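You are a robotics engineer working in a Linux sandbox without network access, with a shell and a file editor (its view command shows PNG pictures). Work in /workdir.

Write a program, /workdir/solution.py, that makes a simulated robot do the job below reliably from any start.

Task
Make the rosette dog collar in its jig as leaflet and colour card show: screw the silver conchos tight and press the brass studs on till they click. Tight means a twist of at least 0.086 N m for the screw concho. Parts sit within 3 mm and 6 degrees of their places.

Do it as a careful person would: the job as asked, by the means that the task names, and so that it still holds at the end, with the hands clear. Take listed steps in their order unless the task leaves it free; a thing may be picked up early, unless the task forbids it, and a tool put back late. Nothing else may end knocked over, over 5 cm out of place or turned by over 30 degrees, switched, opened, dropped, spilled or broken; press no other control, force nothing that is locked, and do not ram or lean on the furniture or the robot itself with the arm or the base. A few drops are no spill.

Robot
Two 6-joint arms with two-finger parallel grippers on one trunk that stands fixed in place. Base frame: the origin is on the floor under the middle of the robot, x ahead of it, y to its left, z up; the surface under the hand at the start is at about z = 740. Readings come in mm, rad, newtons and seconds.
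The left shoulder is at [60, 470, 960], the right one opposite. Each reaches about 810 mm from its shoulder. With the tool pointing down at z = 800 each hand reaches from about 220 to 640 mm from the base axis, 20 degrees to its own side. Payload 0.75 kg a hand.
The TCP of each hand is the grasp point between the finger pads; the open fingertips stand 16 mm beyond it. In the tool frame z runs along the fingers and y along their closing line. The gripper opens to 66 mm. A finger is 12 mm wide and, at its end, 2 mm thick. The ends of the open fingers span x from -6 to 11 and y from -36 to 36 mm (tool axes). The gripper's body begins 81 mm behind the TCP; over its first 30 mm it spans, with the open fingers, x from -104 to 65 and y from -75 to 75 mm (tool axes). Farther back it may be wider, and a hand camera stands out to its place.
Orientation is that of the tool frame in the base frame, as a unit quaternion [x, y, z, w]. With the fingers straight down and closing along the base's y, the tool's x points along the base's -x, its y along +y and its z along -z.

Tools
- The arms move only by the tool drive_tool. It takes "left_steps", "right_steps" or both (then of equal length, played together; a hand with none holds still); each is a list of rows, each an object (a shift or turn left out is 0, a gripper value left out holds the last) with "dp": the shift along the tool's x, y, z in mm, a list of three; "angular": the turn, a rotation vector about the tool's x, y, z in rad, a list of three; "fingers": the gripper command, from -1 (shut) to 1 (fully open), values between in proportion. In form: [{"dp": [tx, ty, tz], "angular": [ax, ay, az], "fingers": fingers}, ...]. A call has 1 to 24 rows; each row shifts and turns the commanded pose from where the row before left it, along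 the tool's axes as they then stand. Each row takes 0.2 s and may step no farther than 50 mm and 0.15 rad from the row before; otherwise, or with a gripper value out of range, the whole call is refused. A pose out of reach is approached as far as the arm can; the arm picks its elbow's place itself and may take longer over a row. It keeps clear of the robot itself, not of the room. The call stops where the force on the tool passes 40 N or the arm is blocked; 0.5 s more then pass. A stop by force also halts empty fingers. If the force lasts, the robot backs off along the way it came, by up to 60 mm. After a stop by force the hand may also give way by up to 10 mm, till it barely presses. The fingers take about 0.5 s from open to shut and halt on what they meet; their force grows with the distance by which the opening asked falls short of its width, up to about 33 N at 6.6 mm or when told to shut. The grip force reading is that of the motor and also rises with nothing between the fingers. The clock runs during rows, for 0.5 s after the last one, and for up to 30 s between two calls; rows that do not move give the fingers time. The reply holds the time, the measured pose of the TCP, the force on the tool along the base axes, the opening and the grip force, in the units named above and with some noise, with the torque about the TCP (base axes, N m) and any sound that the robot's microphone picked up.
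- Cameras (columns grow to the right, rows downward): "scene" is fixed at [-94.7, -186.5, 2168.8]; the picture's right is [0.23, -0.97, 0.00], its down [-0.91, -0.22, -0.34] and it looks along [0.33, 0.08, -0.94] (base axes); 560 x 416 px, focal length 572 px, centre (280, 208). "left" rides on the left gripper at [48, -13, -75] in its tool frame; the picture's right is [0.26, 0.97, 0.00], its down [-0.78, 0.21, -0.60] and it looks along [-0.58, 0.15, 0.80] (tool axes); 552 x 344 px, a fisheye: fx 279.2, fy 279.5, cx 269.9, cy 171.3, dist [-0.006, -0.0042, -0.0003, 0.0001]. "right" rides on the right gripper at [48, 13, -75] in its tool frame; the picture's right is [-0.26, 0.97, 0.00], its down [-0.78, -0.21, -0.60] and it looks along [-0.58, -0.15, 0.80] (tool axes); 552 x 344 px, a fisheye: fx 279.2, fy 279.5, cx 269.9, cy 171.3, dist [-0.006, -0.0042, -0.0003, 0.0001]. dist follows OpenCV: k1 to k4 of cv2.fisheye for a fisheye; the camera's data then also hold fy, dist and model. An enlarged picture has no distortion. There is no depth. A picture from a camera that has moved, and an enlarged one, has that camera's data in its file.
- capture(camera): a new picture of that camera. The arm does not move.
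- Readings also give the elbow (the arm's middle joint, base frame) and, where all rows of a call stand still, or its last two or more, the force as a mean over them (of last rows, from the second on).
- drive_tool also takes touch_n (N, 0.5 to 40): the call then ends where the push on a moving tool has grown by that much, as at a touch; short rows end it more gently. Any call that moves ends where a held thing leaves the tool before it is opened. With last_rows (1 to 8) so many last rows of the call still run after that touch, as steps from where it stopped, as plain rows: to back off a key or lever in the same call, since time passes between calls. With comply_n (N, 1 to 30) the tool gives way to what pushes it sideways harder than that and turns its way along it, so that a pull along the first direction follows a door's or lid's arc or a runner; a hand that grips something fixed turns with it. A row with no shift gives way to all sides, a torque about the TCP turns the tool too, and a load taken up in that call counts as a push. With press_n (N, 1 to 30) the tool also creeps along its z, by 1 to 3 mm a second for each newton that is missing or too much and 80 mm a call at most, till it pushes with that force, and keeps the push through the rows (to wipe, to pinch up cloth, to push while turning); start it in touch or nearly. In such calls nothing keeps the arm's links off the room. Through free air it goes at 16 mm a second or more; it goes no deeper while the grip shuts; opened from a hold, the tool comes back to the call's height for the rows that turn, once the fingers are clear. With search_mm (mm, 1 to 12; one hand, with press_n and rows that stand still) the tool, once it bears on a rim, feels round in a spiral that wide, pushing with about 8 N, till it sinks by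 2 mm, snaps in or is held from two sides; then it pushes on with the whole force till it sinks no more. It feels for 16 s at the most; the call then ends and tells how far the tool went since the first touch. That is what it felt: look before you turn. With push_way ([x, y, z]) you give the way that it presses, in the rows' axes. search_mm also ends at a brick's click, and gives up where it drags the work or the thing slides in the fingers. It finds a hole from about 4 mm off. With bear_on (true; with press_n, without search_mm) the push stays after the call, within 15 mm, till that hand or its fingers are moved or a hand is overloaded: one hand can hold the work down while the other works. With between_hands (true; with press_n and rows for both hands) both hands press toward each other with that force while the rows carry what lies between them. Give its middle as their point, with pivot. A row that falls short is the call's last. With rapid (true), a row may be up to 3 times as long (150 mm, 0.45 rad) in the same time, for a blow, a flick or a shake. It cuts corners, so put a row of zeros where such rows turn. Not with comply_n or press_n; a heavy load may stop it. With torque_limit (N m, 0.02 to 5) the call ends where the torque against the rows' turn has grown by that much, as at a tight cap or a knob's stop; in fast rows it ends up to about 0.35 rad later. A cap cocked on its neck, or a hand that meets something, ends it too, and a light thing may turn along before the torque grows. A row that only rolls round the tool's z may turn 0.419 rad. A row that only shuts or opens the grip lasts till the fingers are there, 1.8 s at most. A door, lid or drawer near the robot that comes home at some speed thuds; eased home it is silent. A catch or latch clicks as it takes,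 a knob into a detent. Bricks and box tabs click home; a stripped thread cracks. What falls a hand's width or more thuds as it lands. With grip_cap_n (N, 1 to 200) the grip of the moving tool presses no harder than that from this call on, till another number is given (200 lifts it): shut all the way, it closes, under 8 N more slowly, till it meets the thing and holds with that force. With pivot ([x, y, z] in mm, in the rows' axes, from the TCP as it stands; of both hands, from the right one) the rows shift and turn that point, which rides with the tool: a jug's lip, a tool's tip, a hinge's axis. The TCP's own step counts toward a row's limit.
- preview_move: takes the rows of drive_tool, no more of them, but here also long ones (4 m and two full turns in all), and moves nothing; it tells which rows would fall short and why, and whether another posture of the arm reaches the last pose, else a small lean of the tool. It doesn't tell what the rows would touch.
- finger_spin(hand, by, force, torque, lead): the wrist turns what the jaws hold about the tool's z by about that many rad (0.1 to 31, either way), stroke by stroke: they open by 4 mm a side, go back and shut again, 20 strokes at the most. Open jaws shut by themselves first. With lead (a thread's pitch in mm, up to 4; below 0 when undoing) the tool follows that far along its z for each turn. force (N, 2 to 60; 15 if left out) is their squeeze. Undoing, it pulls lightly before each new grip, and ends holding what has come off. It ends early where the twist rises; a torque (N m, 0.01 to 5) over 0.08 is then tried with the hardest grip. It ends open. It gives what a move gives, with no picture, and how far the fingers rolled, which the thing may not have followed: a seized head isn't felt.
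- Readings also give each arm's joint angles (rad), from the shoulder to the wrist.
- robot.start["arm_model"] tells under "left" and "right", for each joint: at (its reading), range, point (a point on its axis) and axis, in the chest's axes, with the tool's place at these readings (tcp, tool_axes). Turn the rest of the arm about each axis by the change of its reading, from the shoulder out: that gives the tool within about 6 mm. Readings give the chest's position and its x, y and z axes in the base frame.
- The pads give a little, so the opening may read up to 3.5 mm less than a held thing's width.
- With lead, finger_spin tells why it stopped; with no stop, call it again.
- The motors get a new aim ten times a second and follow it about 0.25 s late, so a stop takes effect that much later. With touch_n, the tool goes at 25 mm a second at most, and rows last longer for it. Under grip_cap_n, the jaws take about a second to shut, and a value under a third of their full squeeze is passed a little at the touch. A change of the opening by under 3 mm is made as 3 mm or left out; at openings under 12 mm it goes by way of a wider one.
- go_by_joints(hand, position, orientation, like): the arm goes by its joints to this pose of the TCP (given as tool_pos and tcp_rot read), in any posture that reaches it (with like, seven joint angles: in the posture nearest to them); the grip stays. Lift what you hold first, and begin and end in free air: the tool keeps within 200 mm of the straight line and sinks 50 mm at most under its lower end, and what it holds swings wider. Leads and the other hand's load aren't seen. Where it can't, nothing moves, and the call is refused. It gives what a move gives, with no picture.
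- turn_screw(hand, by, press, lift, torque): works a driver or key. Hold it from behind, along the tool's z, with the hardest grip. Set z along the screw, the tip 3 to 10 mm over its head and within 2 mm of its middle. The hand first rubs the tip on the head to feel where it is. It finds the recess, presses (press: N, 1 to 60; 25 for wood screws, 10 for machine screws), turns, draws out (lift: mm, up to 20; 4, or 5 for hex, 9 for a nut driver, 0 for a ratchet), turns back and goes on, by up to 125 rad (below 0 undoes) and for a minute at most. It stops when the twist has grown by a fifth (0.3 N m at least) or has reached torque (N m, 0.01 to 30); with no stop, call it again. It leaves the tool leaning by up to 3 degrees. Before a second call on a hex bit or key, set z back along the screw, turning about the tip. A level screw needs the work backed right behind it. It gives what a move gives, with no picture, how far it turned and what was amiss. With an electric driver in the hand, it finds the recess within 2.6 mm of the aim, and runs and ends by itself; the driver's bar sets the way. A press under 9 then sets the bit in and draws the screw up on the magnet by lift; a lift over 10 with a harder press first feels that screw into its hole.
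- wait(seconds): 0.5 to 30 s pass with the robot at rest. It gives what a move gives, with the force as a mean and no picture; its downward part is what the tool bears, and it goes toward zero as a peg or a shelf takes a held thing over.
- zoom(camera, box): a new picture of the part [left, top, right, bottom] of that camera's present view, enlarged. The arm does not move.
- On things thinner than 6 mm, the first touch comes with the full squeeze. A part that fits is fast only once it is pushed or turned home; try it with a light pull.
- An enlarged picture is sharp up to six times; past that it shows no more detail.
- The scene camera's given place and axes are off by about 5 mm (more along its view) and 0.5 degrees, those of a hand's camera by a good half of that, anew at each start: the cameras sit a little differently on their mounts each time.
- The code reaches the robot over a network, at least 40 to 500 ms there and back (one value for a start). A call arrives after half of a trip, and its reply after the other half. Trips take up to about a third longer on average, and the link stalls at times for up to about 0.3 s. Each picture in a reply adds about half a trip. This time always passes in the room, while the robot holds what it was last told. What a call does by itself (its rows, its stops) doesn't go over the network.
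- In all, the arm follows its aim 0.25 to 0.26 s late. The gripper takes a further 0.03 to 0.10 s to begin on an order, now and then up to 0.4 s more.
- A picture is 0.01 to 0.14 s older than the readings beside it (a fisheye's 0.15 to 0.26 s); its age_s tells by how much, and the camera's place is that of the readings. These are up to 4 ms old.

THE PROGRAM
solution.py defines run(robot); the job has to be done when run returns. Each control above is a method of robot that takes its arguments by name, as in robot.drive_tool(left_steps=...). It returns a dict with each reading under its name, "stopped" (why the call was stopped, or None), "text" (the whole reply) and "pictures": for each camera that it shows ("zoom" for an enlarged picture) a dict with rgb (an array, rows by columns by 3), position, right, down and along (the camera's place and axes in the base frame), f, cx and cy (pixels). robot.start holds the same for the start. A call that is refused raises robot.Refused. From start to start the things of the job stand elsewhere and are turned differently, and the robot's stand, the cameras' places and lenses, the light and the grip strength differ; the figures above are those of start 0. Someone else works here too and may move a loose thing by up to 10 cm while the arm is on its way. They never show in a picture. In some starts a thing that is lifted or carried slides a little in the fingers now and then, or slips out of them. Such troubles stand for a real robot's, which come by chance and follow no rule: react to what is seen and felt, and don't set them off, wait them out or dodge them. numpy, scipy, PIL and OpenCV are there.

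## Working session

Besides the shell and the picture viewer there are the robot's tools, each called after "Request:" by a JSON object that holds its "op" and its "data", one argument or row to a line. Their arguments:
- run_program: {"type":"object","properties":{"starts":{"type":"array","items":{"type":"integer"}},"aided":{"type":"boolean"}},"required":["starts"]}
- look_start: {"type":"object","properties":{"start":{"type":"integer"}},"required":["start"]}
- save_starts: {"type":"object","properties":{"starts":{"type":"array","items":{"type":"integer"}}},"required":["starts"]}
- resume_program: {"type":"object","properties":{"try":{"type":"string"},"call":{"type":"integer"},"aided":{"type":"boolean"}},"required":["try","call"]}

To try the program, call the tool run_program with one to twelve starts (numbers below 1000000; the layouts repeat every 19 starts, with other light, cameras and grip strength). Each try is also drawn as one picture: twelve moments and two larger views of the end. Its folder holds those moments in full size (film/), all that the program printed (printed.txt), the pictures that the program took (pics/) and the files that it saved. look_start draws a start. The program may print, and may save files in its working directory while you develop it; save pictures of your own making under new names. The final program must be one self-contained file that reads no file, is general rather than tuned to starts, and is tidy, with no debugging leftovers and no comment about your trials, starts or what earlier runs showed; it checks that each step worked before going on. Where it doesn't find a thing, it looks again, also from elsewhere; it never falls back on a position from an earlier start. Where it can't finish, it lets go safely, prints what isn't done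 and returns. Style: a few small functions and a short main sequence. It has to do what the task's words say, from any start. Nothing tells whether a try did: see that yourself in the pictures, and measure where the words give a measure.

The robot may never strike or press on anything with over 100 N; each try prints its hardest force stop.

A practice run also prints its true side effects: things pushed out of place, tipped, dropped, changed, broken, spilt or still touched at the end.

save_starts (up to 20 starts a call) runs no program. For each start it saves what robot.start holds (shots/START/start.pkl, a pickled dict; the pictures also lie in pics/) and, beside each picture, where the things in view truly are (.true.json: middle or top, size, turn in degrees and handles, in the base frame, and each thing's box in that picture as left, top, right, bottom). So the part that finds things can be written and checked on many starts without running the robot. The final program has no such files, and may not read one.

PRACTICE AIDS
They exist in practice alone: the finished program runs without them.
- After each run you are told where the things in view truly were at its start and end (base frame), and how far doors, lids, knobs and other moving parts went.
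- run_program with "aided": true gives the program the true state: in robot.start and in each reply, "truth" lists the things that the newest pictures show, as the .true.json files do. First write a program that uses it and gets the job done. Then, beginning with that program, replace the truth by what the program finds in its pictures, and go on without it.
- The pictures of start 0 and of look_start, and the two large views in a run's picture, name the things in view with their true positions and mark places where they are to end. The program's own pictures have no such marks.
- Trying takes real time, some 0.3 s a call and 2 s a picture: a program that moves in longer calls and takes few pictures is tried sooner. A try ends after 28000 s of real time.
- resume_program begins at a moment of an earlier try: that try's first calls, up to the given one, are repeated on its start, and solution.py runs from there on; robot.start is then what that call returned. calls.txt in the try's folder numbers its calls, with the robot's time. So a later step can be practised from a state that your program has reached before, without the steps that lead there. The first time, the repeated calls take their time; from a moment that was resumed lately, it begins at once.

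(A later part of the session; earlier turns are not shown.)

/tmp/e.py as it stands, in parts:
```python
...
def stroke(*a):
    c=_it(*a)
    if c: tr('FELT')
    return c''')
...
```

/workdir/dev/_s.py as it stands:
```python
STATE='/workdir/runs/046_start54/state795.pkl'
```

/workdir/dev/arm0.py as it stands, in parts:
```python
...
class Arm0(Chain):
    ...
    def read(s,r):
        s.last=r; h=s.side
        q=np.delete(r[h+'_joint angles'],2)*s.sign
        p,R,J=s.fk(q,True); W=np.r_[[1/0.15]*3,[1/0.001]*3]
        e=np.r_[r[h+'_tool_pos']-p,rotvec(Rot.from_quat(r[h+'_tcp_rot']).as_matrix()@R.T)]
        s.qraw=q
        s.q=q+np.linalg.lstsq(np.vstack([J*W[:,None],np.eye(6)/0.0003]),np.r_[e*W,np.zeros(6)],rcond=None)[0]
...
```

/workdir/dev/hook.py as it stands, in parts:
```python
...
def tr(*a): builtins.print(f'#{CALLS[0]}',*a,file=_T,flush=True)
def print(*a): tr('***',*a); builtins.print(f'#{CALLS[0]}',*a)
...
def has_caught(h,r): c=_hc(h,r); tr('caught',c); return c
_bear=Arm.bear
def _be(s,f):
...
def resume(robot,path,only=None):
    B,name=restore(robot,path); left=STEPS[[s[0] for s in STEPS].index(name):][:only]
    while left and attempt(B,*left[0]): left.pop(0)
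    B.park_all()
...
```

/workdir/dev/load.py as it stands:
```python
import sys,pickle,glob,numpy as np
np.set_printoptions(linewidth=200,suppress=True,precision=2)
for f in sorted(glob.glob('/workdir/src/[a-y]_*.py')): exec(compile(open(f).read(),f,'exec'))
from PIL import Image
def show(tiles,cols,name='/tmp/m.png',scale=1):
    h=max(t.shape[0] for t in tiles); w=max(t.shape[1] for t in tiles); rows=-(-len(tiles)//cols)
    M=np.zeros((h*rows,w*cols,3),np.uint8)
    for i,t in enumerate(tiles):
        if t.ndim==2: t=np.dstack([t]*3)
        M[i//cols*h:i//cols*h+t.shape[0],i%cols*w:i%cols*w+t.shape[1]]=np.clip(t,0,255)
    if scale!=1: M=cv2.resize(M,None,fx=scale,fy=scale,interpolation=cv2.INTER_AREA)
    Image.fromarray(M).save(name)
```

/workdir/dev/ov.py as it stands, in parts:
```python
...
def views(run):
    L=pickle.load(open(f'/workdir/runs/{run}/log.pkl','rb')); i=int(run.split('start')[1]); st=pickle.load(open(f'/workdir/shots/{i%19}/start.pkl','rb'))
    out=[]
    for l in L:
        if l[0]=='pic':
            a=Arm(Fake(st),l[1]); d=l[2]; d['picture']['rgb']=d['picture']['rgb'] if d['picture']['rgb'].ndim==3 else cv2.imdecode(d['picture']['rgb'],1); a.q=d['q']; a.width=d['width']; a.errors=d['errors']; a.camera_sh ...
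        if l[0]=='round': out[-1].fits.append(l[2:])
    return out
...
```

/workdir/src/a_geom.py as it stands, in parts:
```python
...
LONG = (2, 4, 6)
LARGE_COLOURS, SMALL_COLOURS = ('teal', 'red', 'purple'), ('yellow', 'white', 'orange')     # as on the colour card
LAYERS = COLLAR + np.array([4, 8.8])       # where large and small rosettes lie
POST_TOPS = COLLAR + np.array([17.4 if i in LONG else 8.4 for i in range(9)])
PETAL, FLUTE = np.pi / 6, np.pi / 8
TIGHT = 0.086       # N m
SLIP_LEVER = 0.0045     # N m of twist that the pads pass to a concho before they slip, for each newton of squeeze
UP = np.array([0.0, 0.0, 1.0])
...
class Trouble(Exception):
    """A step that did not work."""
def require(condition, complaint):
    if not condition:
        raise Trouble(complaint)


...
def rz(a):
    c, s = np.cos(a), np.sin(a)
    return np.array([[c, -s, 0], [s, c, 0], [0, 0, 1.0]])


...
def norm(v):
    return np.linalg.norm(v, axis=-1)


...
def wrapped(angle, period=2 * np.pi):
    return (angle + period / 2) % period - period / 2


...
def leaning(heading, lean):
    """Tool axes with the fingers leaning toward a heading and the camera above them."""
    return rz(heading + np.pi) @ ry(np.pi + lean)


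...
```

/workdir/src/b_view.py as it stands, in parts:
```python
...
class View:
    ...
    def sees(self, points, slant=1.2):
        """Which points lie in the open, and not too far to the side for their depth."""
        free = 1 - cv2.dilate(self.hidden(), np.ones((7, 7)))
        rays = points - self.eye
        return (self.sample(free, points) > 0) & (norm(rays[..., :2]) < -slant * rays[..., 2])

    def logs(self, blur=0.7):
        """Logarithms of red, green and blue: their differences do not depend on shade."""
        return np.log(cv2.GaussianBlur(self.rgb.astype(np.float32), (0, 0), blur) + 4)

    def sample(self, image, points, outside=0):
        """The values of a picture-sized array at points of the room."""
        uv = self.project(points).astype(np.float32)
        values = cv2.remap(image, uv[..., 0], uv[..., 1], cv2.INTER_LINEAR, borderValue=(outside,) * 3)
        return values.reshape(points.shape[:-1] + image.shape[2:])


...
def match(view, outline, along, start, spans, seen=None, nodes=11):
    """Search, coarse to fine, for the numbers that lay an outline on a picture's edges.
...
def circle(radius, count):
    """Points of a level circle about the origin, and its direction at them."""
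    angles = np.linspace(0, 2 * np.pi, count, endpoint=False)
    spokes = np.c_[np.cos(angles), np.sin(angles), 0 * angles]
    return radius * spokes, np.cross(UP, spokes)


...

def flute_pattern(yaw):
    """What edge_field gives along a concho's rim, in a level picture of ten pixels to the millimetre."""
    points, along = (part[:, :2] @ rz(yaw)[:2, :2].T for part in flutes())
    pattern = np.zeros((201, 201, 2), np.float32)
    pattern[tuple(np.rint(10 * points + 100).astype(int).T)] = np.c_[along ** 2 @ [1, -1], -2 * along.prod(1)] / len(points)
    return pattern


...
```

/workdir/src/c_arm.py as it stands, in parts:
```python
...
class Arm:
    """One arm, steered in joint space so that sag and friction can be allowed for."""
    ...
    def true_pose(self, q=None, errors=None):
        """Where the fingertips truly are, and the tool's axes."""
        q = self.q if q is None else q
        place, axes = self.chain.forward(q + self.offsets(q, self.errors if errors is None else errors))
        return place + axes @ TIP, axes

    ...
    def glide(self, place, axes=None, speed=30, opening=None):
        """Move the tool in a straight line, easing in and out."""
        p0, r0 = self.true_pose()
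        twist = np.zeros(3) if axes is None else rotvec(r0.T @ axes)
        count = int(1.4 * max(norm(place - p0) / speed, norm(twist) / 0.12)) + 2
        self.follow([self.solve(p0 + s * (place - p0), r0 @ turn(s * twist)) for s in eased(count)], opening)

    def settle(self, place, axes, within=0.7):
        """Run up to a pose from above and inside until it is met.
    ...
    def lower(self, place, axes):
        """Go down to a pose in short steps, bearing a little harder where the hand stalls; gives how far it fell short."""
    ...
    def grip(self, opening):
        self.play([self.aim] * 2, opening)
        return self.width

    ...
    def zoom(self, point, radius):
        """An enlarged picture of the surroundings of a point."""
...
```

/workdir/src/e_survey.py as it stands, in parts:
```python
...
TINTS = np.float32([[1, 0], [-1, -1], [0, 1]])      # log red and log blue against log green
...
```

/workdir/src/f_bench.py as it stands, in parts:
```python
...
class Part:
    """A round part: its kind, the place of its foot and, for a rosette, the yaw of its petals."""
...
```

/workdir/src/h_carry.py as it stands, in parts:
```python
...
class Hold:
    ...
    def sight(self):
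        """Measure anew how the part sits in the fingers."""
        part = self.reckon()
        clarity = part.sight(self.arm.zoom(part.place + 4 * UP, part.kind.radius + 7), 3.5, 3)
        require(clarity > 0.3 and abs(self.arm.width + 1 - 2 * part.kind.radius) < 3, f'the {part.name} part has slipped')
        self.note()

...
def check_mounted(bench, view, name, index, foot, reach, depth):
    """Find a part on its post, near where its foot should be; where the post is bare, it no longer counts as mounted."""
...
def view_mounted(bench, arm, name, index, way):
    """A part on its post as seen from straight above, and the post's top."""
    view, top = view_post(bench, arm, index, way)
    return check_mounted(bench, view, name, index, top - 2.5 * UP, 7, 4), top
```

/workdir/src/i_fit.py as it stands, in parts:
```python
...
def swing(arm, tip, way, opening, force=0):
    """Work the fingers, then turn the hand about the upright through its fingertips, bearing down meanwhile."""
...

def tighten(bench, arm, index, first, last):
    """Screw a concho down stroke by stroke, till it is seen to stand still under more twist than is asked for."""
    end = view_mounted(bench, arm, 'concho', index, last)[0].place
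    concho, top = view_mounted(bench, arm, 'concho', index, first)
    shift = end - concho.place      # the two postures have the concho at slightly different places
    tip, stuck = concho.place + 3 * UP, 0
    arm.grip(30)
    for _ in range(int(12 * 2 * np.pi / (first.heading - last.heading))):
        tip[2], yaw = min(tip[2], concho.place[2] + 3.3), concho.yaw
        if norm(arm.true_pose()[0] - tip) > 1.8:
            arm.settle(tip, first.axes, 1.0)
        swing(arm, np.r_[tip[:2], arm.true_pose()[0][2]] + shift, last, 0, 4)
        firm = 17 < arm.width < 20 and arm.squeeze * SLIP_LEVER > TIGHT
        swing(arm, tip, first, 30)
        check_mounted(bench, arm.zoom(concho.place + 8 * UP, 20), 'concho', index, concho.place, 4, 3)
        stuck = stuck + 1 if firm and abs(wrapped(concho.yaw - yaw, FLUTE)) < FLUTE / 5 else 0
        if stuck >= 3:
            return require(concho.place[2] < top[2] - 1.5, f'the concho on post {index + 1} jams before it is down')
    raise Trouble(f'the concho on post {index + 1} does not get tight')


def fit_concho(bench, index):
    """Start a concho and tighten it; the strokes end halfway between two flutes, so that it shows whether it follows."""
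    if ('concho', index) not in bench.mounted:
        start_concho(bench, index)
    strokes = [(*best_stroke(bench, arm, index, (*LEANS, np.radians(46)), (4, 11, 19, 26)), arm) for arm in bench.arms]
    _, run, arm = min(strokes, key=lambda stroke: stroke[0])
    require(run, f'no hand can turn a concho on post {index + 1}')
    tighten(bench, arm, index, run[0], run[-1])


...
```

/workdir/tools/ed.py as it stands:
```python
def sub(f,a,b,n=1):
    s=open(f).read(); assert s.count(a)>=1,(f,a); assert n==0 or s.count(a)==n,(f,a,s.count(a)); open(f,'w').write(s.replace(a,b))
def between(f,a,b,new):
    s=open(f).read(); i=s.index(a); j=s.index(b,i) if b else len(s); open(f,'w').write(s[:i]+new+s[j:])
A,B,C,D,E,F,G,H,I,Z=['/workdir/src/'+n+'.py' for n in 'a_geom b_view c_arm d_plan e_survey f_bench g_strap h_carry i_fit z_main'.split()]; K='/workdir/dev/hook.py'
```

Request:
{"op": "resume_program", "data": {
  "try": "046_start54",
  "call": 795,
  "aided": true
}}

```text
start 54: the program ran to its end; ended at 1936 s after 60 calls; force stops 0; side effects: none; picture: runs/047_start54/film.png
truly, at the start (base frame, mm): face strap middle [405.0, 26.0, 756.0], turned -94.0 degrees; large leather rosette middle [396.0, 356.0, 760.0], turned -90.0 degrees; large leather rosette middle [396.0, 298.0, 760.0], turned -90.0 degrees; large leather rosette middle [397.0, 414.0, 760.0], turned -90.0 degrees; small leather rosette middle [336.0, 298.0, 760.0], turned -90.0 degrees; small leather rosette middle [337.0, 414.0, 760.0], turned -90.0 degrees; small leather rosette middle [336.0, 356.0, 760.0], turned -90.0 degrees; screw concho middle [459.0, -328.0, 745.0], turned -21.0 degrees; screw concho middle [454.0, -276.0, 745.0], turned 6.0 degrees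; screw concho middle [325.0, 34.0, 745.0], turned 124.0 degrees; brass stud middle [295.0, 196.0, 746.0], turned -29.0 degrees; brass stud middle [340.0, 172.0, 746.0], turned 98.0 degrees; brass stud middle [429.0, -208.0, 746.0], turned 67.0 degrees; brass stud middle [355.0, -212.0, 746.0], turned 70.0 degrees; brass stud middle [341.0, -132.0, 746.0], turned -5.0 degrees; brass stud middle [302.0, -128.0, 746.0], turned 137.0 degrees
truly, at the end (base frame, mm): face strap middle [488.0, 19.0, 758.0], turned -90.0 degrees; large leather rosette middle [488.0, 105.0, 762.0], turned -151.0 degrees; large leather rosette middle [487.0, 20.0, 762.0], turned -149.0 degrees; large leather rosette middle [487.0, -65.0, 762.0], turned 150.0 degrees; small leather rosette middle [488.0, 105.0, 767.0], turned -151.0 degrees; small leather rosette middle [487.0, 21.0, 767.0], turned -174.0 degrees; small leather rosette middle [486.0, -65.0, 767.0], turned 129.0 degrees; screw concho middle [487.0, 20.0, 774.0], turned 41.0 degrees; screw concho middle [487.0, -65.0, 774.0], turned 20.0 degrees; screw concho middle [487.0, 105.0, 774.0], turned 59.0 degrees; brass stud middle [295.0, 196.0, 746.0], turned -29.0 degrees; brass stud middle [340.0, 172.0, 746.0], turned 98.0 degrees; brass stud middle [429.0, -208.0, 746.0], turned 67.0 degrees; brass stud middle [355.0, -212.0, 746.0], turned 70.0 degrees; brass stud middle [341.0, -132.0, 746.0], turned -5.0 degrees; brass stud middle [302.0, -128.0, 746.0], turned 137.0 degrees
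#800 orange seen [483.11 -66.48 761.58] [484.07 -66.79 762.15] 10.0 [('large', [488.0, -66.0, 762.0], 150.0, 0), ('small', [487.0, -65.0, 767.0], 129.0, 0), ('screw', [487.0, -65.0, 774.0], 20.0, 0)] -3.0000000000000004
#809 gap -0.5770752024336616 w 25.9 [-0.16 -0.25 -0.05]
#810 [-1.31  0.05 -0.3 ] [0.21, -0.11, 0.26] 25.9
#813 orange after [482.57 -66.09 762.41] 10.0 [('large', [487.0, -65.0, 762.0], 150.0, 0), ('small', [486.0, -65.0, 767.0], 129.0, 0), ('screw', [487.0, -65.0, 774.0], 20.0, 0)]
#818 purple seen [483.37 -67.01 755.84] [483.37 -67.01 755.84] 0.0 [('large', [487.0, -65.0, 762.0], 150.0, 0), ('small', [486.0, -65.0, 767.0], 129.0, 0), ('screw', [487.0, -65.0, 774.0], 20.0, 0)] -3.0000000000000004
#829 gap 1.0544028537489112 w 36.5 [0.93 0.33 1.44]
#830 [2.31 0.13 1.78] [0.15, 0.03, 0.27] 36.6
#833 purple after [483.72 -66.   757.8 ] 0.0 [('large', [487.0, -65.0, 762.0], 150.0, 0), ('small', [486.0, -65.0, 767.0], 129.0, 0), ('screw', [487.0, -65.0, 774.0], 20.0, 0)]
#841 white seen [485.17  20.94 766.07] [485.54  20.33 765.41] 5.0 [('large', [487.0, 20.0, 762.0], -149.0, 0), ('small', [487.0, 21.0, 767.0], -174.0, 0), ('screw', [487.0, 20.0, 774.0], 41.0, 0)] -9.0
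#848 gap 0.06600845675109213 w 25.6 [0.24 0.4  0.32]
#849 [ 0.09  0.13 -0.01] [0.25, 0.05, 0.34] 25.7
#852 white after [484.47  20.81 766.35] 5.0 [('large', [487.0, 20.0, 762.0], -149.0, 0), ('small', [487.0, 21.0, 767.0], -174.0, 0), ('screw', [487.0, 20.0, 774.0], 41.0, 0)]
#855 t 1936 cpu 14
```

```bash
cd /workdir; cat > dev/t52.py <<'EOF'
__name__='x'; exec(open('/workdir/dev/ov.py').read())
import time
cv2.setNumThreads(1)
for run in sys.argv[1:]:
    V=views(run)
    for k,idx in enumerate(LONG):
        S=[v for v in V if v.tag==f'concho on post {idx+1}' and not v.fisheye and v.width>25 and v.width<34 and v.fits and len(v.fits[-1][1][0])==128 and v.fits[-1][3][1][2]>760]
        if not S: continue
        zend=S[-1].fits[-1][3][1][2]; step=1 if len(S)<45 else 2; S=S[::-1][::step][::-1]; out={0:[],1:[]}; t=time.time()
        for v in S:
            c=v.fits[-1][3][1]
            for layer,name in enumerate((LARGE_COLOURS[k],SMALL_COLOURS[k])):
                p=Part(name,np.r_[c[:2],zend-(8.8,4)[layer]]); p.sight(v,1.5,1.5); cl=p.sight(v,.6,.6); out[layer].append('%3.0f'%np.degrees(wrapped(p.yaw,PETAL)))
        print(run,idx+1,'step',step,'%.2fs'%((time.time()-t)/len(S)),'c %.2f'%cl); print('  L',''.join(out[0])); print('  S',''.join(out[1]),flush=True)
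EOF
(python3 dev/t52.py 046_start54 046_start41 046_start45 > /tmp/a.txt & python3 dev/t52.py 046_start43 046_start47 046_start48 > /tmp/b.txt; wait); cat /tmp/a.txt /tmp/b.txt
```

```text
Still running in the background as job /tmp/bash_jobs.1000/a17bb5b0dbe9 (pid 8793).
```

```bash
cat /tmp/a.txt /tmp/b.txt; free -m; top -bn1 | head -12
```

```text
046_start54 3 step 1 4.83s c 0.64
  L   0  0  0  0  0  0  0  0  0  0  0  0  0  0  0  0  0  0  0  0  0  0  0  0  0  0  0  0 -2  0  0  0
  S   0  0  0  0  0  0  0  0  0  0  0  0  0  0  0  0  0  0  0  0  0  0  0  0  0  0  0  0  0 -2  0 -2
046_start54 5 step 1 4.53s c 0.65
  L   0  0  0  0  0  0  0  0  0  0  2  2  2  2  2  2  2  2  2  0  2  0  0  0  0  0  0  0  0  0  0  0  0  0  0  0  0  0  0  0  0
  S   0  0  0  0  0  2  2  2  2  2  2  3  3  3  3  3  3  3  2  2  2  2  2  2  3  3  3  3  3  3  3  5  8  7  7  7  5  5  5  5  5
046_start54 7 step 1 4.68s c 0.64
  L   0  0  0  0  0  0  0  0  0  0  0  0  0  0  0  0  0  0  0  0  0  0  0  0  0  0  0  0  0  0  0  0  0  0  0  0  0  0  0  0  0  0
  S   8 10 10 10 10 10 10 10 10 10 10 10 10 10 10 10 10 10 10 10 10 10 10 10 10 10 10 10 10 10 10 10 10 10 10 10 10 10 10 10 10 10
046_start43 3 step 2 4.91s c 0.66
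  L  -2 -2 -2 -2 -2 -2 -2 -2 -2 -2  0  0  0  0  0  0  0  0  0  0  0  0  0  0  0  0  0  0  2  2  2  2  2  2
  S  -2 -2 -2 -2  5  7  7  7  7  7  7  7  8  8  8 10 10 10 10 10 10 10 10 10 10 10 10 10 10 10 10 10 10 10
046_start43 5 step 2 4.60s c 0.63
  L  -2 -2 -2 -2 -2  0  0  0  0  0  0  0  0  0  0  0  0  0  0  0  0  0  0  2  2  2  2  2  2  2  2  2  2  2  2  2
  S   0  0  0  0  0  2  2  3  3  3  3  3  3  3  3  3  3  5  5  5  5  7  8  8  8  8  8  8  8 10 10 10 10 10 10 10
046_start43 7 step 1 4.71s c 0.64
  L   7  7  7  7  7  7  7  7  7  7  7  7  7  7  7  7  7  7  7  7  7  7  7  7  7  7  7  7  7  7  7  7  7  7  7  7  7  7  7  7  7
  S   2  2  2  2  2  2  2  2  2  2  2  2  2  2  2  2  2  2  2  2  2  3  3  3  3  3  3  3  3  0  2  2  2  2  2  2  2  2  0  0  0
               total        used        free      shared  buff/cache   available
Mem:            3987        1513        2410          13         313        2474
Swap:              0           0           0
top - 12:21:10 up  7:23,  0 users,  load average: 4.02, 3.55, 2.10
Tasks: 77 total, 3 running, 74 sleep, 0 d-sleep, 0 stopped, 0 zombie
%Cpu(s):100.0 us,  0.0 sy,  0.0 ni,  0.0 id,  0.0 wa,  0.0 hi,  0.0 si,  0.0 st 
MiB Mem :   3987.2 total,   2410.3 free,   1512.0 used,    314.1 buff/cache     
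MiB Swap:      0.0 total,      0.0 free,      0.0 used.   2475.2 avail Mem 

  PID USER      PR  NI    VIRT    RES    SHR S  %CPU  %MEM     TIME+ COMMAND
 8797 agent     20   0  977816 588840  50980 R  99.3  14.4  10:06.17 python3.13
 8798 agent     20   0 1056172 666728  50748 R  99.3  16.3  10:04.66 python3.13
    1 root      10 -10   66044  13968   9952 S   0.0   0.3   1:52.65 process_a+
    2 root      20   0       0      0      0 S   0.0   0.0   0:00.00 kthreadd
    3 root      20   0       0      0      0 S   0.0   0.0   0:00.00 pool_work+
```

```bash
kill -- -$(cat /tmp/bash_jobs.1000/a17bb5b0dbe9/pid); cd /workdir && cat > dev/t53.py <<'EOF'
__name__='x'; exec(open('/workdir/dev/ov.py').read())
import time
cv2.setNumThreads(1)
def petal_yaw(view, part):
    spokes = circle(part.kind.radius, 240)[0]
    points = part.place + 3.5 * UP + np.multiply.outer(np.linspace(0.86, 1.16, 25), spokes)
    tints, seen = view.sample(view.logs(), points) @ TINTS, view.sees(points).all(0)
    own = np.median(tints[0, seen], 0)
    reach = (norm(tints - own) < 0.3 * norm(own - np.median(tints[-1, seen], 0))).mean(0)
    wave = (reach - ndimage.uniform_filter1d(reach * seen, 20, mode='wrap') / (ndimage.uniform_filter1d(seen * 1.0, 20, mode='wrap') + 1e-6)) * seen
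    h = wave @ (spokes @ [1, 1j, 0] / part.kind.radius) ** 12 / seen.sum()
    return np.angle(h) / 12, abs(h), seen.mean()
def petal_yaw2(view, part):
    points, along = part.kind.outline
    x, clarity = match(view, lambda x: part.place + x[:3] + points[:132] @ rz(x[3]).T, along[:132], (0, 0, 0, 0), (1.5, 1.5, 2.5, PETAL / 2), nodes=7)
    return wrapped(x[3],PETAL), clarity, 0
R=[]
for run in sys.argv[1:]:
    V=views(run)
    for k,idx in enumerate(LONG):
        S=[v for v in V if v.tag==f'concho on post {idx+1}' and not v.fisheye and 25<v.width<34 and v.fits and len(v.fits[-1][1][0])==128 and v.fits[-1][3][1][2]>760]
        if not S: continue
        zend=S[-1].fits[-1][3][1][2]
        for v in S[::-1][::6]:
            c=v.fits[-1][3][1]
            for layer,name in enumerate((LARGE_COLOURS[k],SMALL_COLOURS[k])):
                T=[t for t in v.truth if t['name'].startswith(('large','small')[layer]) and norm(np.array(t['centre'][:2])-c[:2])<12]
                if not T: continue
                p=Part(name,np.r_[c[:2],zend-(8.8,4)[layer]]); row=[k*2+layer]
                for f in (petal_yaw,petal_yaw2):
                    t=time.time(); y,q,s=f(v,p); row+=[np.degrees(wrapped(y-np.radians(T[0]['yaw']),PETAL)),q,time.time()-t]
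                R.append(row+[s])
R=np.array(R)
for k in range(6):
    m=R[:,0]==k; print(k,m.sum(),'mean',R[m].mean(0)[1:],'sd',R[m].std(0)[[1,4]],'max',abs(R[m]).max(0)[[1,4]],'minq',R[m].min(0)[[2,5]])
EOF
(timeout 500 python3 dev/t53.py 043_start4 > /tmp/a.txt 2>&1 & timeout 500 python3 dev/t53.py 043_start21 043_start11 > /tmp/b.txt 2>&1; wait); cat /tmp/a.txt /tmp/b.txt
```

```text
0 6 mean [0.03 0.08 0.01 0.14 0.7  0.58 0.  ] sd [0.31 0.24] max [0.5  0.33] minq [0.06 0.68]
1 6 mean [0.19 0.07 0.01 0.48 0.96 0.6  0.  ] sd [0.36 0.46] max [0.59 0.98] minq [0.06 0.94]
2 6 mean [-0.    0.08  0.01 -0.11  0.68  0.62  0.  ] sd [0.26 0.28] max [0.53 0.51] minq [0.07 0.68]
3 6 mean [-0.33  0.06  0.01  0.19  0.91  0.6   0.  ] sd [0.49 0.37] max [1.17 0.67] minq [0.06 0.76]
4 8 mean [ 0.26  0.08  0.01 -0.03  0.69  0.62  0.  ] sd [0.28 0.32] max [0.79 0.55] minq [0.07 0.67]
5 8 mean [ 0.51  0.06  0.01 -0.5   0.89  0.6   0.  ] sd [0.36 0.42] max [1.34 1.05] minq [0.05 0.86]
0 18 mean [0.12 0.07 0.01 0.15 0.68 0.47 0.  ] sd [0.28 0.25] max [0.6  0.58] minq [0.07 0.66]
1 18 mean [-0.11  0.07  0.01  0.08  0.97  0.45  0.  ] sd [0.36 0.31] max [1.12 0.76] minq [0.05 0.91]
2 23 mean [0.29 0.07 0.01 0.07 0.67 0.35 0.  ] sd [0.78 0.34] max [2.47 0.71] minq [0.04 0.59]
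3 23 mean [0.   0.06 0.01 0.01 0.91 0.33 0.  ] sd [0.44 0.4 ] max [0.94 0.72] minq [0.05 0.81]
4 20 mean [0.06 0.07 0.01 0.12 0.69 0.24 0.  ] sd [0.37 0.33] max [0.65 0.75] minq [0.07 0.66]
5 20 mean [-0.49  0.05  0.01 -0.21  0.89  0.23  0.  ] sd [1.02 0.41] max [2.52 1.04] minq [0.01 0.75]
```

```bash
cd /workdir && python3 - <<'EOF'
exec(open('tools/ed.py').read())
sub(B,'''def flute_pattern(yaw):''','''def find_petals(view, outline, guess):
    """Clarity, place and exact yaw of a rosette that lies close to a guess."""
    points, along = outline
    x, clarity = match(view, lambda x: guess + x[:3] + points @ rz(x[3]).T, along, (0, 0, 0, 0),
                       (1.5, 1.5, 2.5, PETAL / 2), nodes=7)
    return clarity, guess + x[:3], wrapped(x[3], PETAL)


def flute_pattern(yaw):''')
between(I,"def tighten(","def fit_concho(",'''def crooked_rosette(view, index, top):
    """The lower one of the rosettes under a concho that have crept out of line with the strap, if there is one."""
    for colours, layer in zip((LARGE_COLOURS, SMALL_COLOURS), LAYERS):
        rosette = Part(colours[LONG.index(index)], top + (layer - POST_TOPS[index]) * UP)
        clarity, rosette.place, rosette.yaw = find_petals(view, rosette.kind.outline, rosette.place)
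        if clarity > 0.35 and abs(rosette.yaw) > np.radians(3.5):
            return rosette


def straighten(arm, rosette, first, last, shift):
    """Take a rosette by its edge and turn it back into line, within the concho's stroke."""
    sweep, opening, tip = first.heading - last.heading, 2 * rosette.kind.radius + 6, rosette.place + 1.3 * UP
    angle = min(abs(rosette.yaw), sweep)
    ends = [(tip, first), (tip + shift * angle / sweep, first._replace(heading=first.heading - angle))]
    (start, here), (end, there) = ends if rosette.yaw > 0 else ends[::-1]
    arm.grip(opening)
    arm.settle(start + 4 * UP, leaning(here.heading, here.lean), 1.0)
    arm.lower(start, leaning(here.heading, here.lean))
    swing(arm, arm.true_pose()[0] + end - start, there, 0, 0.5)
    arm.glide(end + 12 * UP, opening=opening)


def tighten(bench, arm, index, first, last):
    """Screw a concho down stroke by stroke, till it is seen to stand still under more twist than is asked for.

    The rosettes under it are kept in line for as long as they are loose."""
    end = view_mounted(bench, arm, 'concho', index, last)[0].place
    concho, top = view_mounted(bench, arm, 'concho', index, first)
    shift = end - concho.place      # the two postures have the concho at slightly different places
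    tip, stuck, straightened = concho.place + 3 * UP, 0, 0
    arm.grip(30)
    for _ in range(int(12 * 2 * np.pi / (first.heading - last.heading))):
        tip[2], yaw = min(tip[2], concho.place[2] + 3.3), concho.yaw
        if norm(arm.true_pose()[0] - tip) > 1.8:
            arm.settle(tip, first.axes, 1.0)
        swing(arm, np.r_[tip[:2], arm.true_pose()[0][2]] + shift, last, 0, 4)
        firm = 17 < arm.width < 20 and arm.squeeze * SLIP_LEVER > TIGHT
        swing(arm, tip, first, 30)
        view = arm.zoom(concho.place + 8 * UP, 21)
        check_mounted(bench, view, 'concho', index, concho.place, 4, 3)
        stuck = stuck + 1 if firm and abs(wrapped(concho.yaw - yaw, FLUTE)) < FLUTE / 5 else 0
        if stuck >= 3:
            return require(concho.place[2] < top[2] - 1.5, f'the concho on post {index + 1} jams before it is down')
        if not stuck and straightened < 8 and (rosette := crooked_rosette(view, index, np.r_[concho.place[:2], top[2]])):
            straighten(arm, rosette, first, last, shift)
            straightened += 1
    raise Trouble(f'the concho on post {index + 1} does not get tight')


''')
sub(K,"_bear=Arm.bear",'''_fpe=find_petals
def find_petals(v,o,g):
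    r=_fpe(v,o,g); tr('petals',len(o[0]),r[1]-g,'yaw %.1f c %.2f'%(np.degrees(r[2]),r[0])); return r
_st=straighten
def straighten(a,r,*k): tr('STRAIGHTEN',r.name,'%.1f'%np.degrees(r.yaw)); _st(a,r,*k)
_bear=Arm.bear''')
EOF
cat > dev/e31.py <<'EOF'

def main(robot): resume(robot,STATE,ONLY)
EOF
grep "=====" runs/046_start48/trace.txt | sed -n 9,13p; grep "=====" runs/046_start41/trace.txt | sed -n 9,13p
```

```text
#369 ===== concho on post 3 t 742 cpu 85
#644 ===== concho on post 5 t 1311 cpu 146
#911 ===== concho on post 7 t 1886 cpu 208
#1099 ===== stud on post 1 t 2374 cpu 251
#1142 ===== stud on post 2 t 2444 cpu 256
#357 ===== concho on post 3 t 745 cpu 87
#535 ===== concho on post 5 t 1205 cpu 127
#791 ===== concho on post 7 t 1769 cpu 190
#972 ===== stud on post 1 t 2212 cpu 232
#1012 ===== stud on post 2 t 2282 cpu 237
```

```bash
cd /workdir; cat tools/build.sh; wc -l src/*
```

```text
#!/bin/bash
cd /workdir; cat src/[a-z]_*.py "$@" > solution.py; python3 -m py_compile solution.py
  160 src/a_geom.py
  285 src/b_view.py
  164 src/c_arm.py
   95 src/d_plan.py
  137 src/e_survey.py
  165 src/f_bench.py
  133 src/g_strap.py
  206 src/h_carry.py
  178 src/i_fit.py
   28 src/z_main.py
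 1551 total
```

```bash
cd /workdir; cat src/i_fit.py src/z_main.py
```

```text
# ---------------------------------------------------------------- rosettes
def fit_rosette(bench, name, index, layer):
    """Thread a rosette on its post, with a petal along the strap as on the card; push it down if it hangs."""
    puts, drop = post_ways(bench, name, index), POST_TOPS[index] - LAYERS[layer]
    if (name, index) in bench.mounted:
        arm, way = easiest(puts)
        top = view_post(bench, arm, index, way)[1]
    else:
        hold, top, way = fetch(bench, name, index, puts)
        with hold:
            hold.hover(top, way)
            thread(hold.arm, *hold.pose(top, way), drop - 1.5, 4, 3)
        arm, bench.mounted[name, index] = hold.arm, hold.let_go()
    seat = top - drop * UP
    arm.glide(top + 12 * UP)
    rosette = check_mounted(bench, arm.zoom(seat, KINDS[name].radius + 7), name, index, seat + 3 * UP, 3.5, 8)
    if rosette.place[2] > seat[2] + 2:
        arm.glide(top + 4 * UP, opening=15)
        require(arm.lower(seat + 3 * UP, way.axes) < 4, f'the {name} rosette does not lie flat')


# ---------------------------------------------------------------- conchos
def best_stroke(bench, arm, index, leans, lengths):
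    """An arm's best clockwise stroke on a concho, as (cost, its postures); lengths count steps of heading."""
    tip, strokes = bench.post(index) - 1.5 * UP, []
    ways = {(way.lean, way.heading): way for way in postures(arm, tip, bench.heights(tip), 30, leans)}
    for lean, steps, first in itertools.product(leans, lengths, range(max(lengths), len(HEADINGS))):
        run = [ways.get((lean, HEADINGS[first - step])) for step in range(steps + 1)]
        if all(run) and np.abs(np.diff([way.q for way in run], axis=0)).max() < 0.2:
            strokes.append((max(way.cost for way in run) + 20 / steps, run))
    return min(strokes, key=lambda stroke: stroke[0], default=(np.inf, []))


def swing(arm, tip, way, opening, force=0):
    """Work the fingers, then turn the hand about the upright through its fingertips, bearing down meanwhile."""
    start, axes = arm.true_pose()
    sweep = wrapped(way.heading - heading_of(axes))
    shares = eased(int(abs(sweep) / 0.1) + 2)
    path = [arm.solve(start + s * (tip - start), leaning(way.heading - (1 - s) * sweep, way.lean)) for s in shares]
    arm.follow(path, opening, [force] * (len(path) - 1) + [0] if force else None)


def has_caught(hold, way):
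    """Whether a held concho has taken its thread: then it does not follow a turn backward, to a given posture."""
    arm, part = hold.arm, hold.part
    swing(arm, arm.true_pose()[0], way, 0, 4)
    carried = hold.reckon().yaw
    require(part.sight(arm.zoom(part.place + 8 * UP, 16), 3, 2) > 0.3, 'the concho has slipped')
    hold.note()
    return abs(wrapped(part.yaw - carried, FLUTE)) > FLUTE / 5


def start_concho(bench, index):
    """Set a concho on its post, rubbing round till it takes the thread, and give it a first turn."""
    runs = {arm: best_stroke(bench, arm, index, LEANS, (6, 9))[1] for arm in bench.arms}
    hold, top, way = fetch(bench, 'concho', index, {arm: run[-1:] for arm, run in runs.items()})
    arm, tries = hold.arm, runs[hold.arm][::-3]
    with hold:
        hold.hover(top, way, 5.5)
        for radius, here, back in zip((0, 1.2, 2.2), tries, tries[1:]):
            if radius:
                arm.rub(hold.pose(top, here)[0], radius, 3)
            arm.lower(*hold.pose(top - 2 * UP, here))
            if has_caught(hold, back):
                break
        else:
            raise Trouble(f'the concho does not take the thread of post {index + 1}')
    bench.mounted['concho', index] = hold.part
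    swing(arm, arm.true_pose()[0], way, 0, 4)
    hold.let_go()


def crooked_rosette(view, index, top):
    """The lower one of the rosettes under a concho that have crept out of line with the strap, if there is one."""
    for colours, layer in zip((LARGE_COLOURS, SMALL_COLOURS), LAYERS):
        rosette = Part(colours[LONG.index(index)], top + (layer - POST_TOPS[index]) * UP)
        clarity, rosette.place, rosette.yaw = find_petals(view, rosette.kind.outline, rosette.place)
        if clarity > 0.35 and abs(rosette.yaw) > np.radians(3.5):
            return rosette


def straighten(arm, rosette, first, last, shift):
    """Take a rosette by its edge and turn it back into line, within the concho's stroke."""
    sweep, opening, tip = first.heading - last.heading, 2 * rosette.kind.radius + 6, rosette.place + 1.3 * UP
    angle = min(abs(rosette.yaw), sweep)
    ends = [(tip, first), (tip + shift * angle / sweep, first._replace(heading=first.heading - angle))]
    (start, here), (end, there) = ends if rosette.yaw > 0 else ends[::-1]
    arm.grip(opening)
    arm.settle(start + 4 * UP, leaning(here.heading, here.lean), 1.0)
    arm.lower(start, leaning(here.heading, here.lean))
    swing(arm, arm.true_pose()[0] + end - start, there, 0, 0.5)
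    arm.glide(end + 12 * UP, opening=opening)


def tighten(bench, arm, index, first, last):
    """Screw a concho down stroke by stroke, till it is seen to stand still under more twist than is asked for.

    The rosettes under it are kept in line for as long as they are loose."""
    end = view_mounted(bench, arm, 'concho', index, last)[0].place
    concho, top = view_mounted(bench, arm, 'concho', index, first)
    shift = end - concho.place      # the two postures have the concho at slightly different places
    tip, stuck, straightened = concho.place + 3 * UP, 0, 0
    arm.grip(30)
    for _ in range(int(12 * 2 * np.pi / (first.heading - last.heading))):
        tip[2], yaw = min(tip[2], concho.place[2] + 3.3), concho.yaw
        if norm(arm.true_pose()[0] - tip) > 1.8:
            arm.settle(tip, first.axes, 1.0)
        swing(arm, np.r_[tip[:2], arm.true_pose()[0][2]] + shift, last, 0, 4)
        firm = 17 < arm.width < 20 and arm.squeeze * SLIP_LEVER > TIGHT
        swing(arm, tip, first, 30)
        view = arm.zoom(concho.place + 8 * UP, 21)
        check_mounted(bench, view, 'concho', index, concho.place, 4, 3)
        stuck = stuck + 1 if firm and abs(wrapped(concho.yaw - yaw, FLUTE)) < FLUTE / 5 else 0
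        if stuck >= 3:
            return require(concho.place[2] < top[2] - 1.5, f'the concho on post {index + 1} jams before it is down')
        if not stuck and straightened < 8 and (rosette := crooked_rosette(view, index, np.r_[concho.place[:2], top[2]])):
            straighten(arm, rosette, first, last, shift)
            straightened += 1
    raise Trouble(f'the concho on post {index + 1} does not get tight')


def fit_concho(bench, index):
    """Start a concho and tighten it; the strokes end halfway between two flutes, so that it shows whether it follows."""
    if ('concho', index) not in bench.mounted:
        start_concho(bench, index)
    strokes = [(*best_stroke(bench, arm, index, (*LEANS, np.radians(46)), (4, 11, 19, 26)), arm) for arm in bench.arms]
    _, run, arm = min(strokes, key=lambda stroke: stroke[0])
    require(run, f'no hand can turn a concho on post {index + 1}')
    tighten(bench, arm, index, run[0], run[-1])


# ---------------------------------------------------------------- studs
def press(arm, most):
    """Bear down ever harder, till there is a click or the fingers slide."""
    start = arm.true_pose()[0]
    for force in range(6, most + 1, 4):
        if not arm.clicked and norm(arm.true_pose()[0] - start) < 2:
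            arm.bear(force)
    arm.bear(0)


def set_stud(bench, index, puts):
    """Fetch a stud, lower it over its post and press it on as it is held."""
    hold, top, way = fetch(bench, 'stud', index, puts)
    with hold:
        hold.hover(top, way)
        thread(hold.arm, *hold.pose(top, way), 6, 2, 0.8)
    bench.mounted['stud', index] = hold.part
    press(hold.arm, 18)
    hold.let_go()


def push_dome(bench, index, puts):
    """Press on a stud that sits loose on its post, with the nearly shut fingers just past the top of its dome."""
    arm, way = easiest(puts)
    stud = view_mounted(bench, arm, 'stud', index, way)[0]
    aim = spot = stud.place + stud.kind.height * UP + rz(way.heading) @ [1.5, 0, 0]
    arm.grip(5)
    for _ in range(4):
        arm.settle(aim + 3 * UP, way.axes)
        arm.lower(aim - 3 * UP, way.axes)
        miss = (arm.true_pose()[0] - spot) * [1, 1, 0]
        if norm(miss) < 1.1:
            break
        aim = aim - 0.6 * miss
    press(arm, 22)


def fit_stud(bench, index):
    clicked, puts = lambda: any(arm.clicked for arm in bench.arms), post_ways(bench, 'stud', index)
    if ('stud', index) not in bench.mounted:
        for arm in bench.arms:
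            arm.clicked = False
        set_stud(bench, index, puts)
    if not clicked():
        push_dome(bench, index, puts)
    require(clicked(), f'the stud on post {index + 1} does not click')

# ---------------------------------------------------------------- the job
STEPS = ([('face strap', lay_strap, ())]
         + [(f'large {name} rosette', fit_rosette, (name, index, 0)) for name, index in zip(LARGE_COLOURS, LONG)]
         + [(f'small {name} rosette', fit_rosette, (name, index, 1)) for name, index in zip(SMALL_COLOURS, LONG)]
         + [(f'concho on post {index + 1}', fit_concho, (index,)) for index in LONG]
         + [(f'stud on post {index + 1}', fit_stud, (index,)) for index in range(len(POSTS)) if index not in LONG])


def attempt(bench, title, step, arguments, tries=6):
    """Do a step, afresh after each trouble; tells whether it is done."""
    for _ in range(tries):
        try:
            step(bench, *arguments)
            return True
        except (Trouble, bench.refused) as trouble:
            print(f'{title}: {trouble}')
            bench.stand_clear()
    return False


def run(robot):
    bench = Bench(robot)
    left = [('survey of the bench', Bench.learn, ())] + STEPS
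    while left and attempt(bench, *left[0]):
        left.pop(0)
    attempt(bench, 'clearing the hands', Bench.park_all, ())
    print('Not done: ' + ', '.join(title for title, *_ in left) if left else 'The collar is done.')
```

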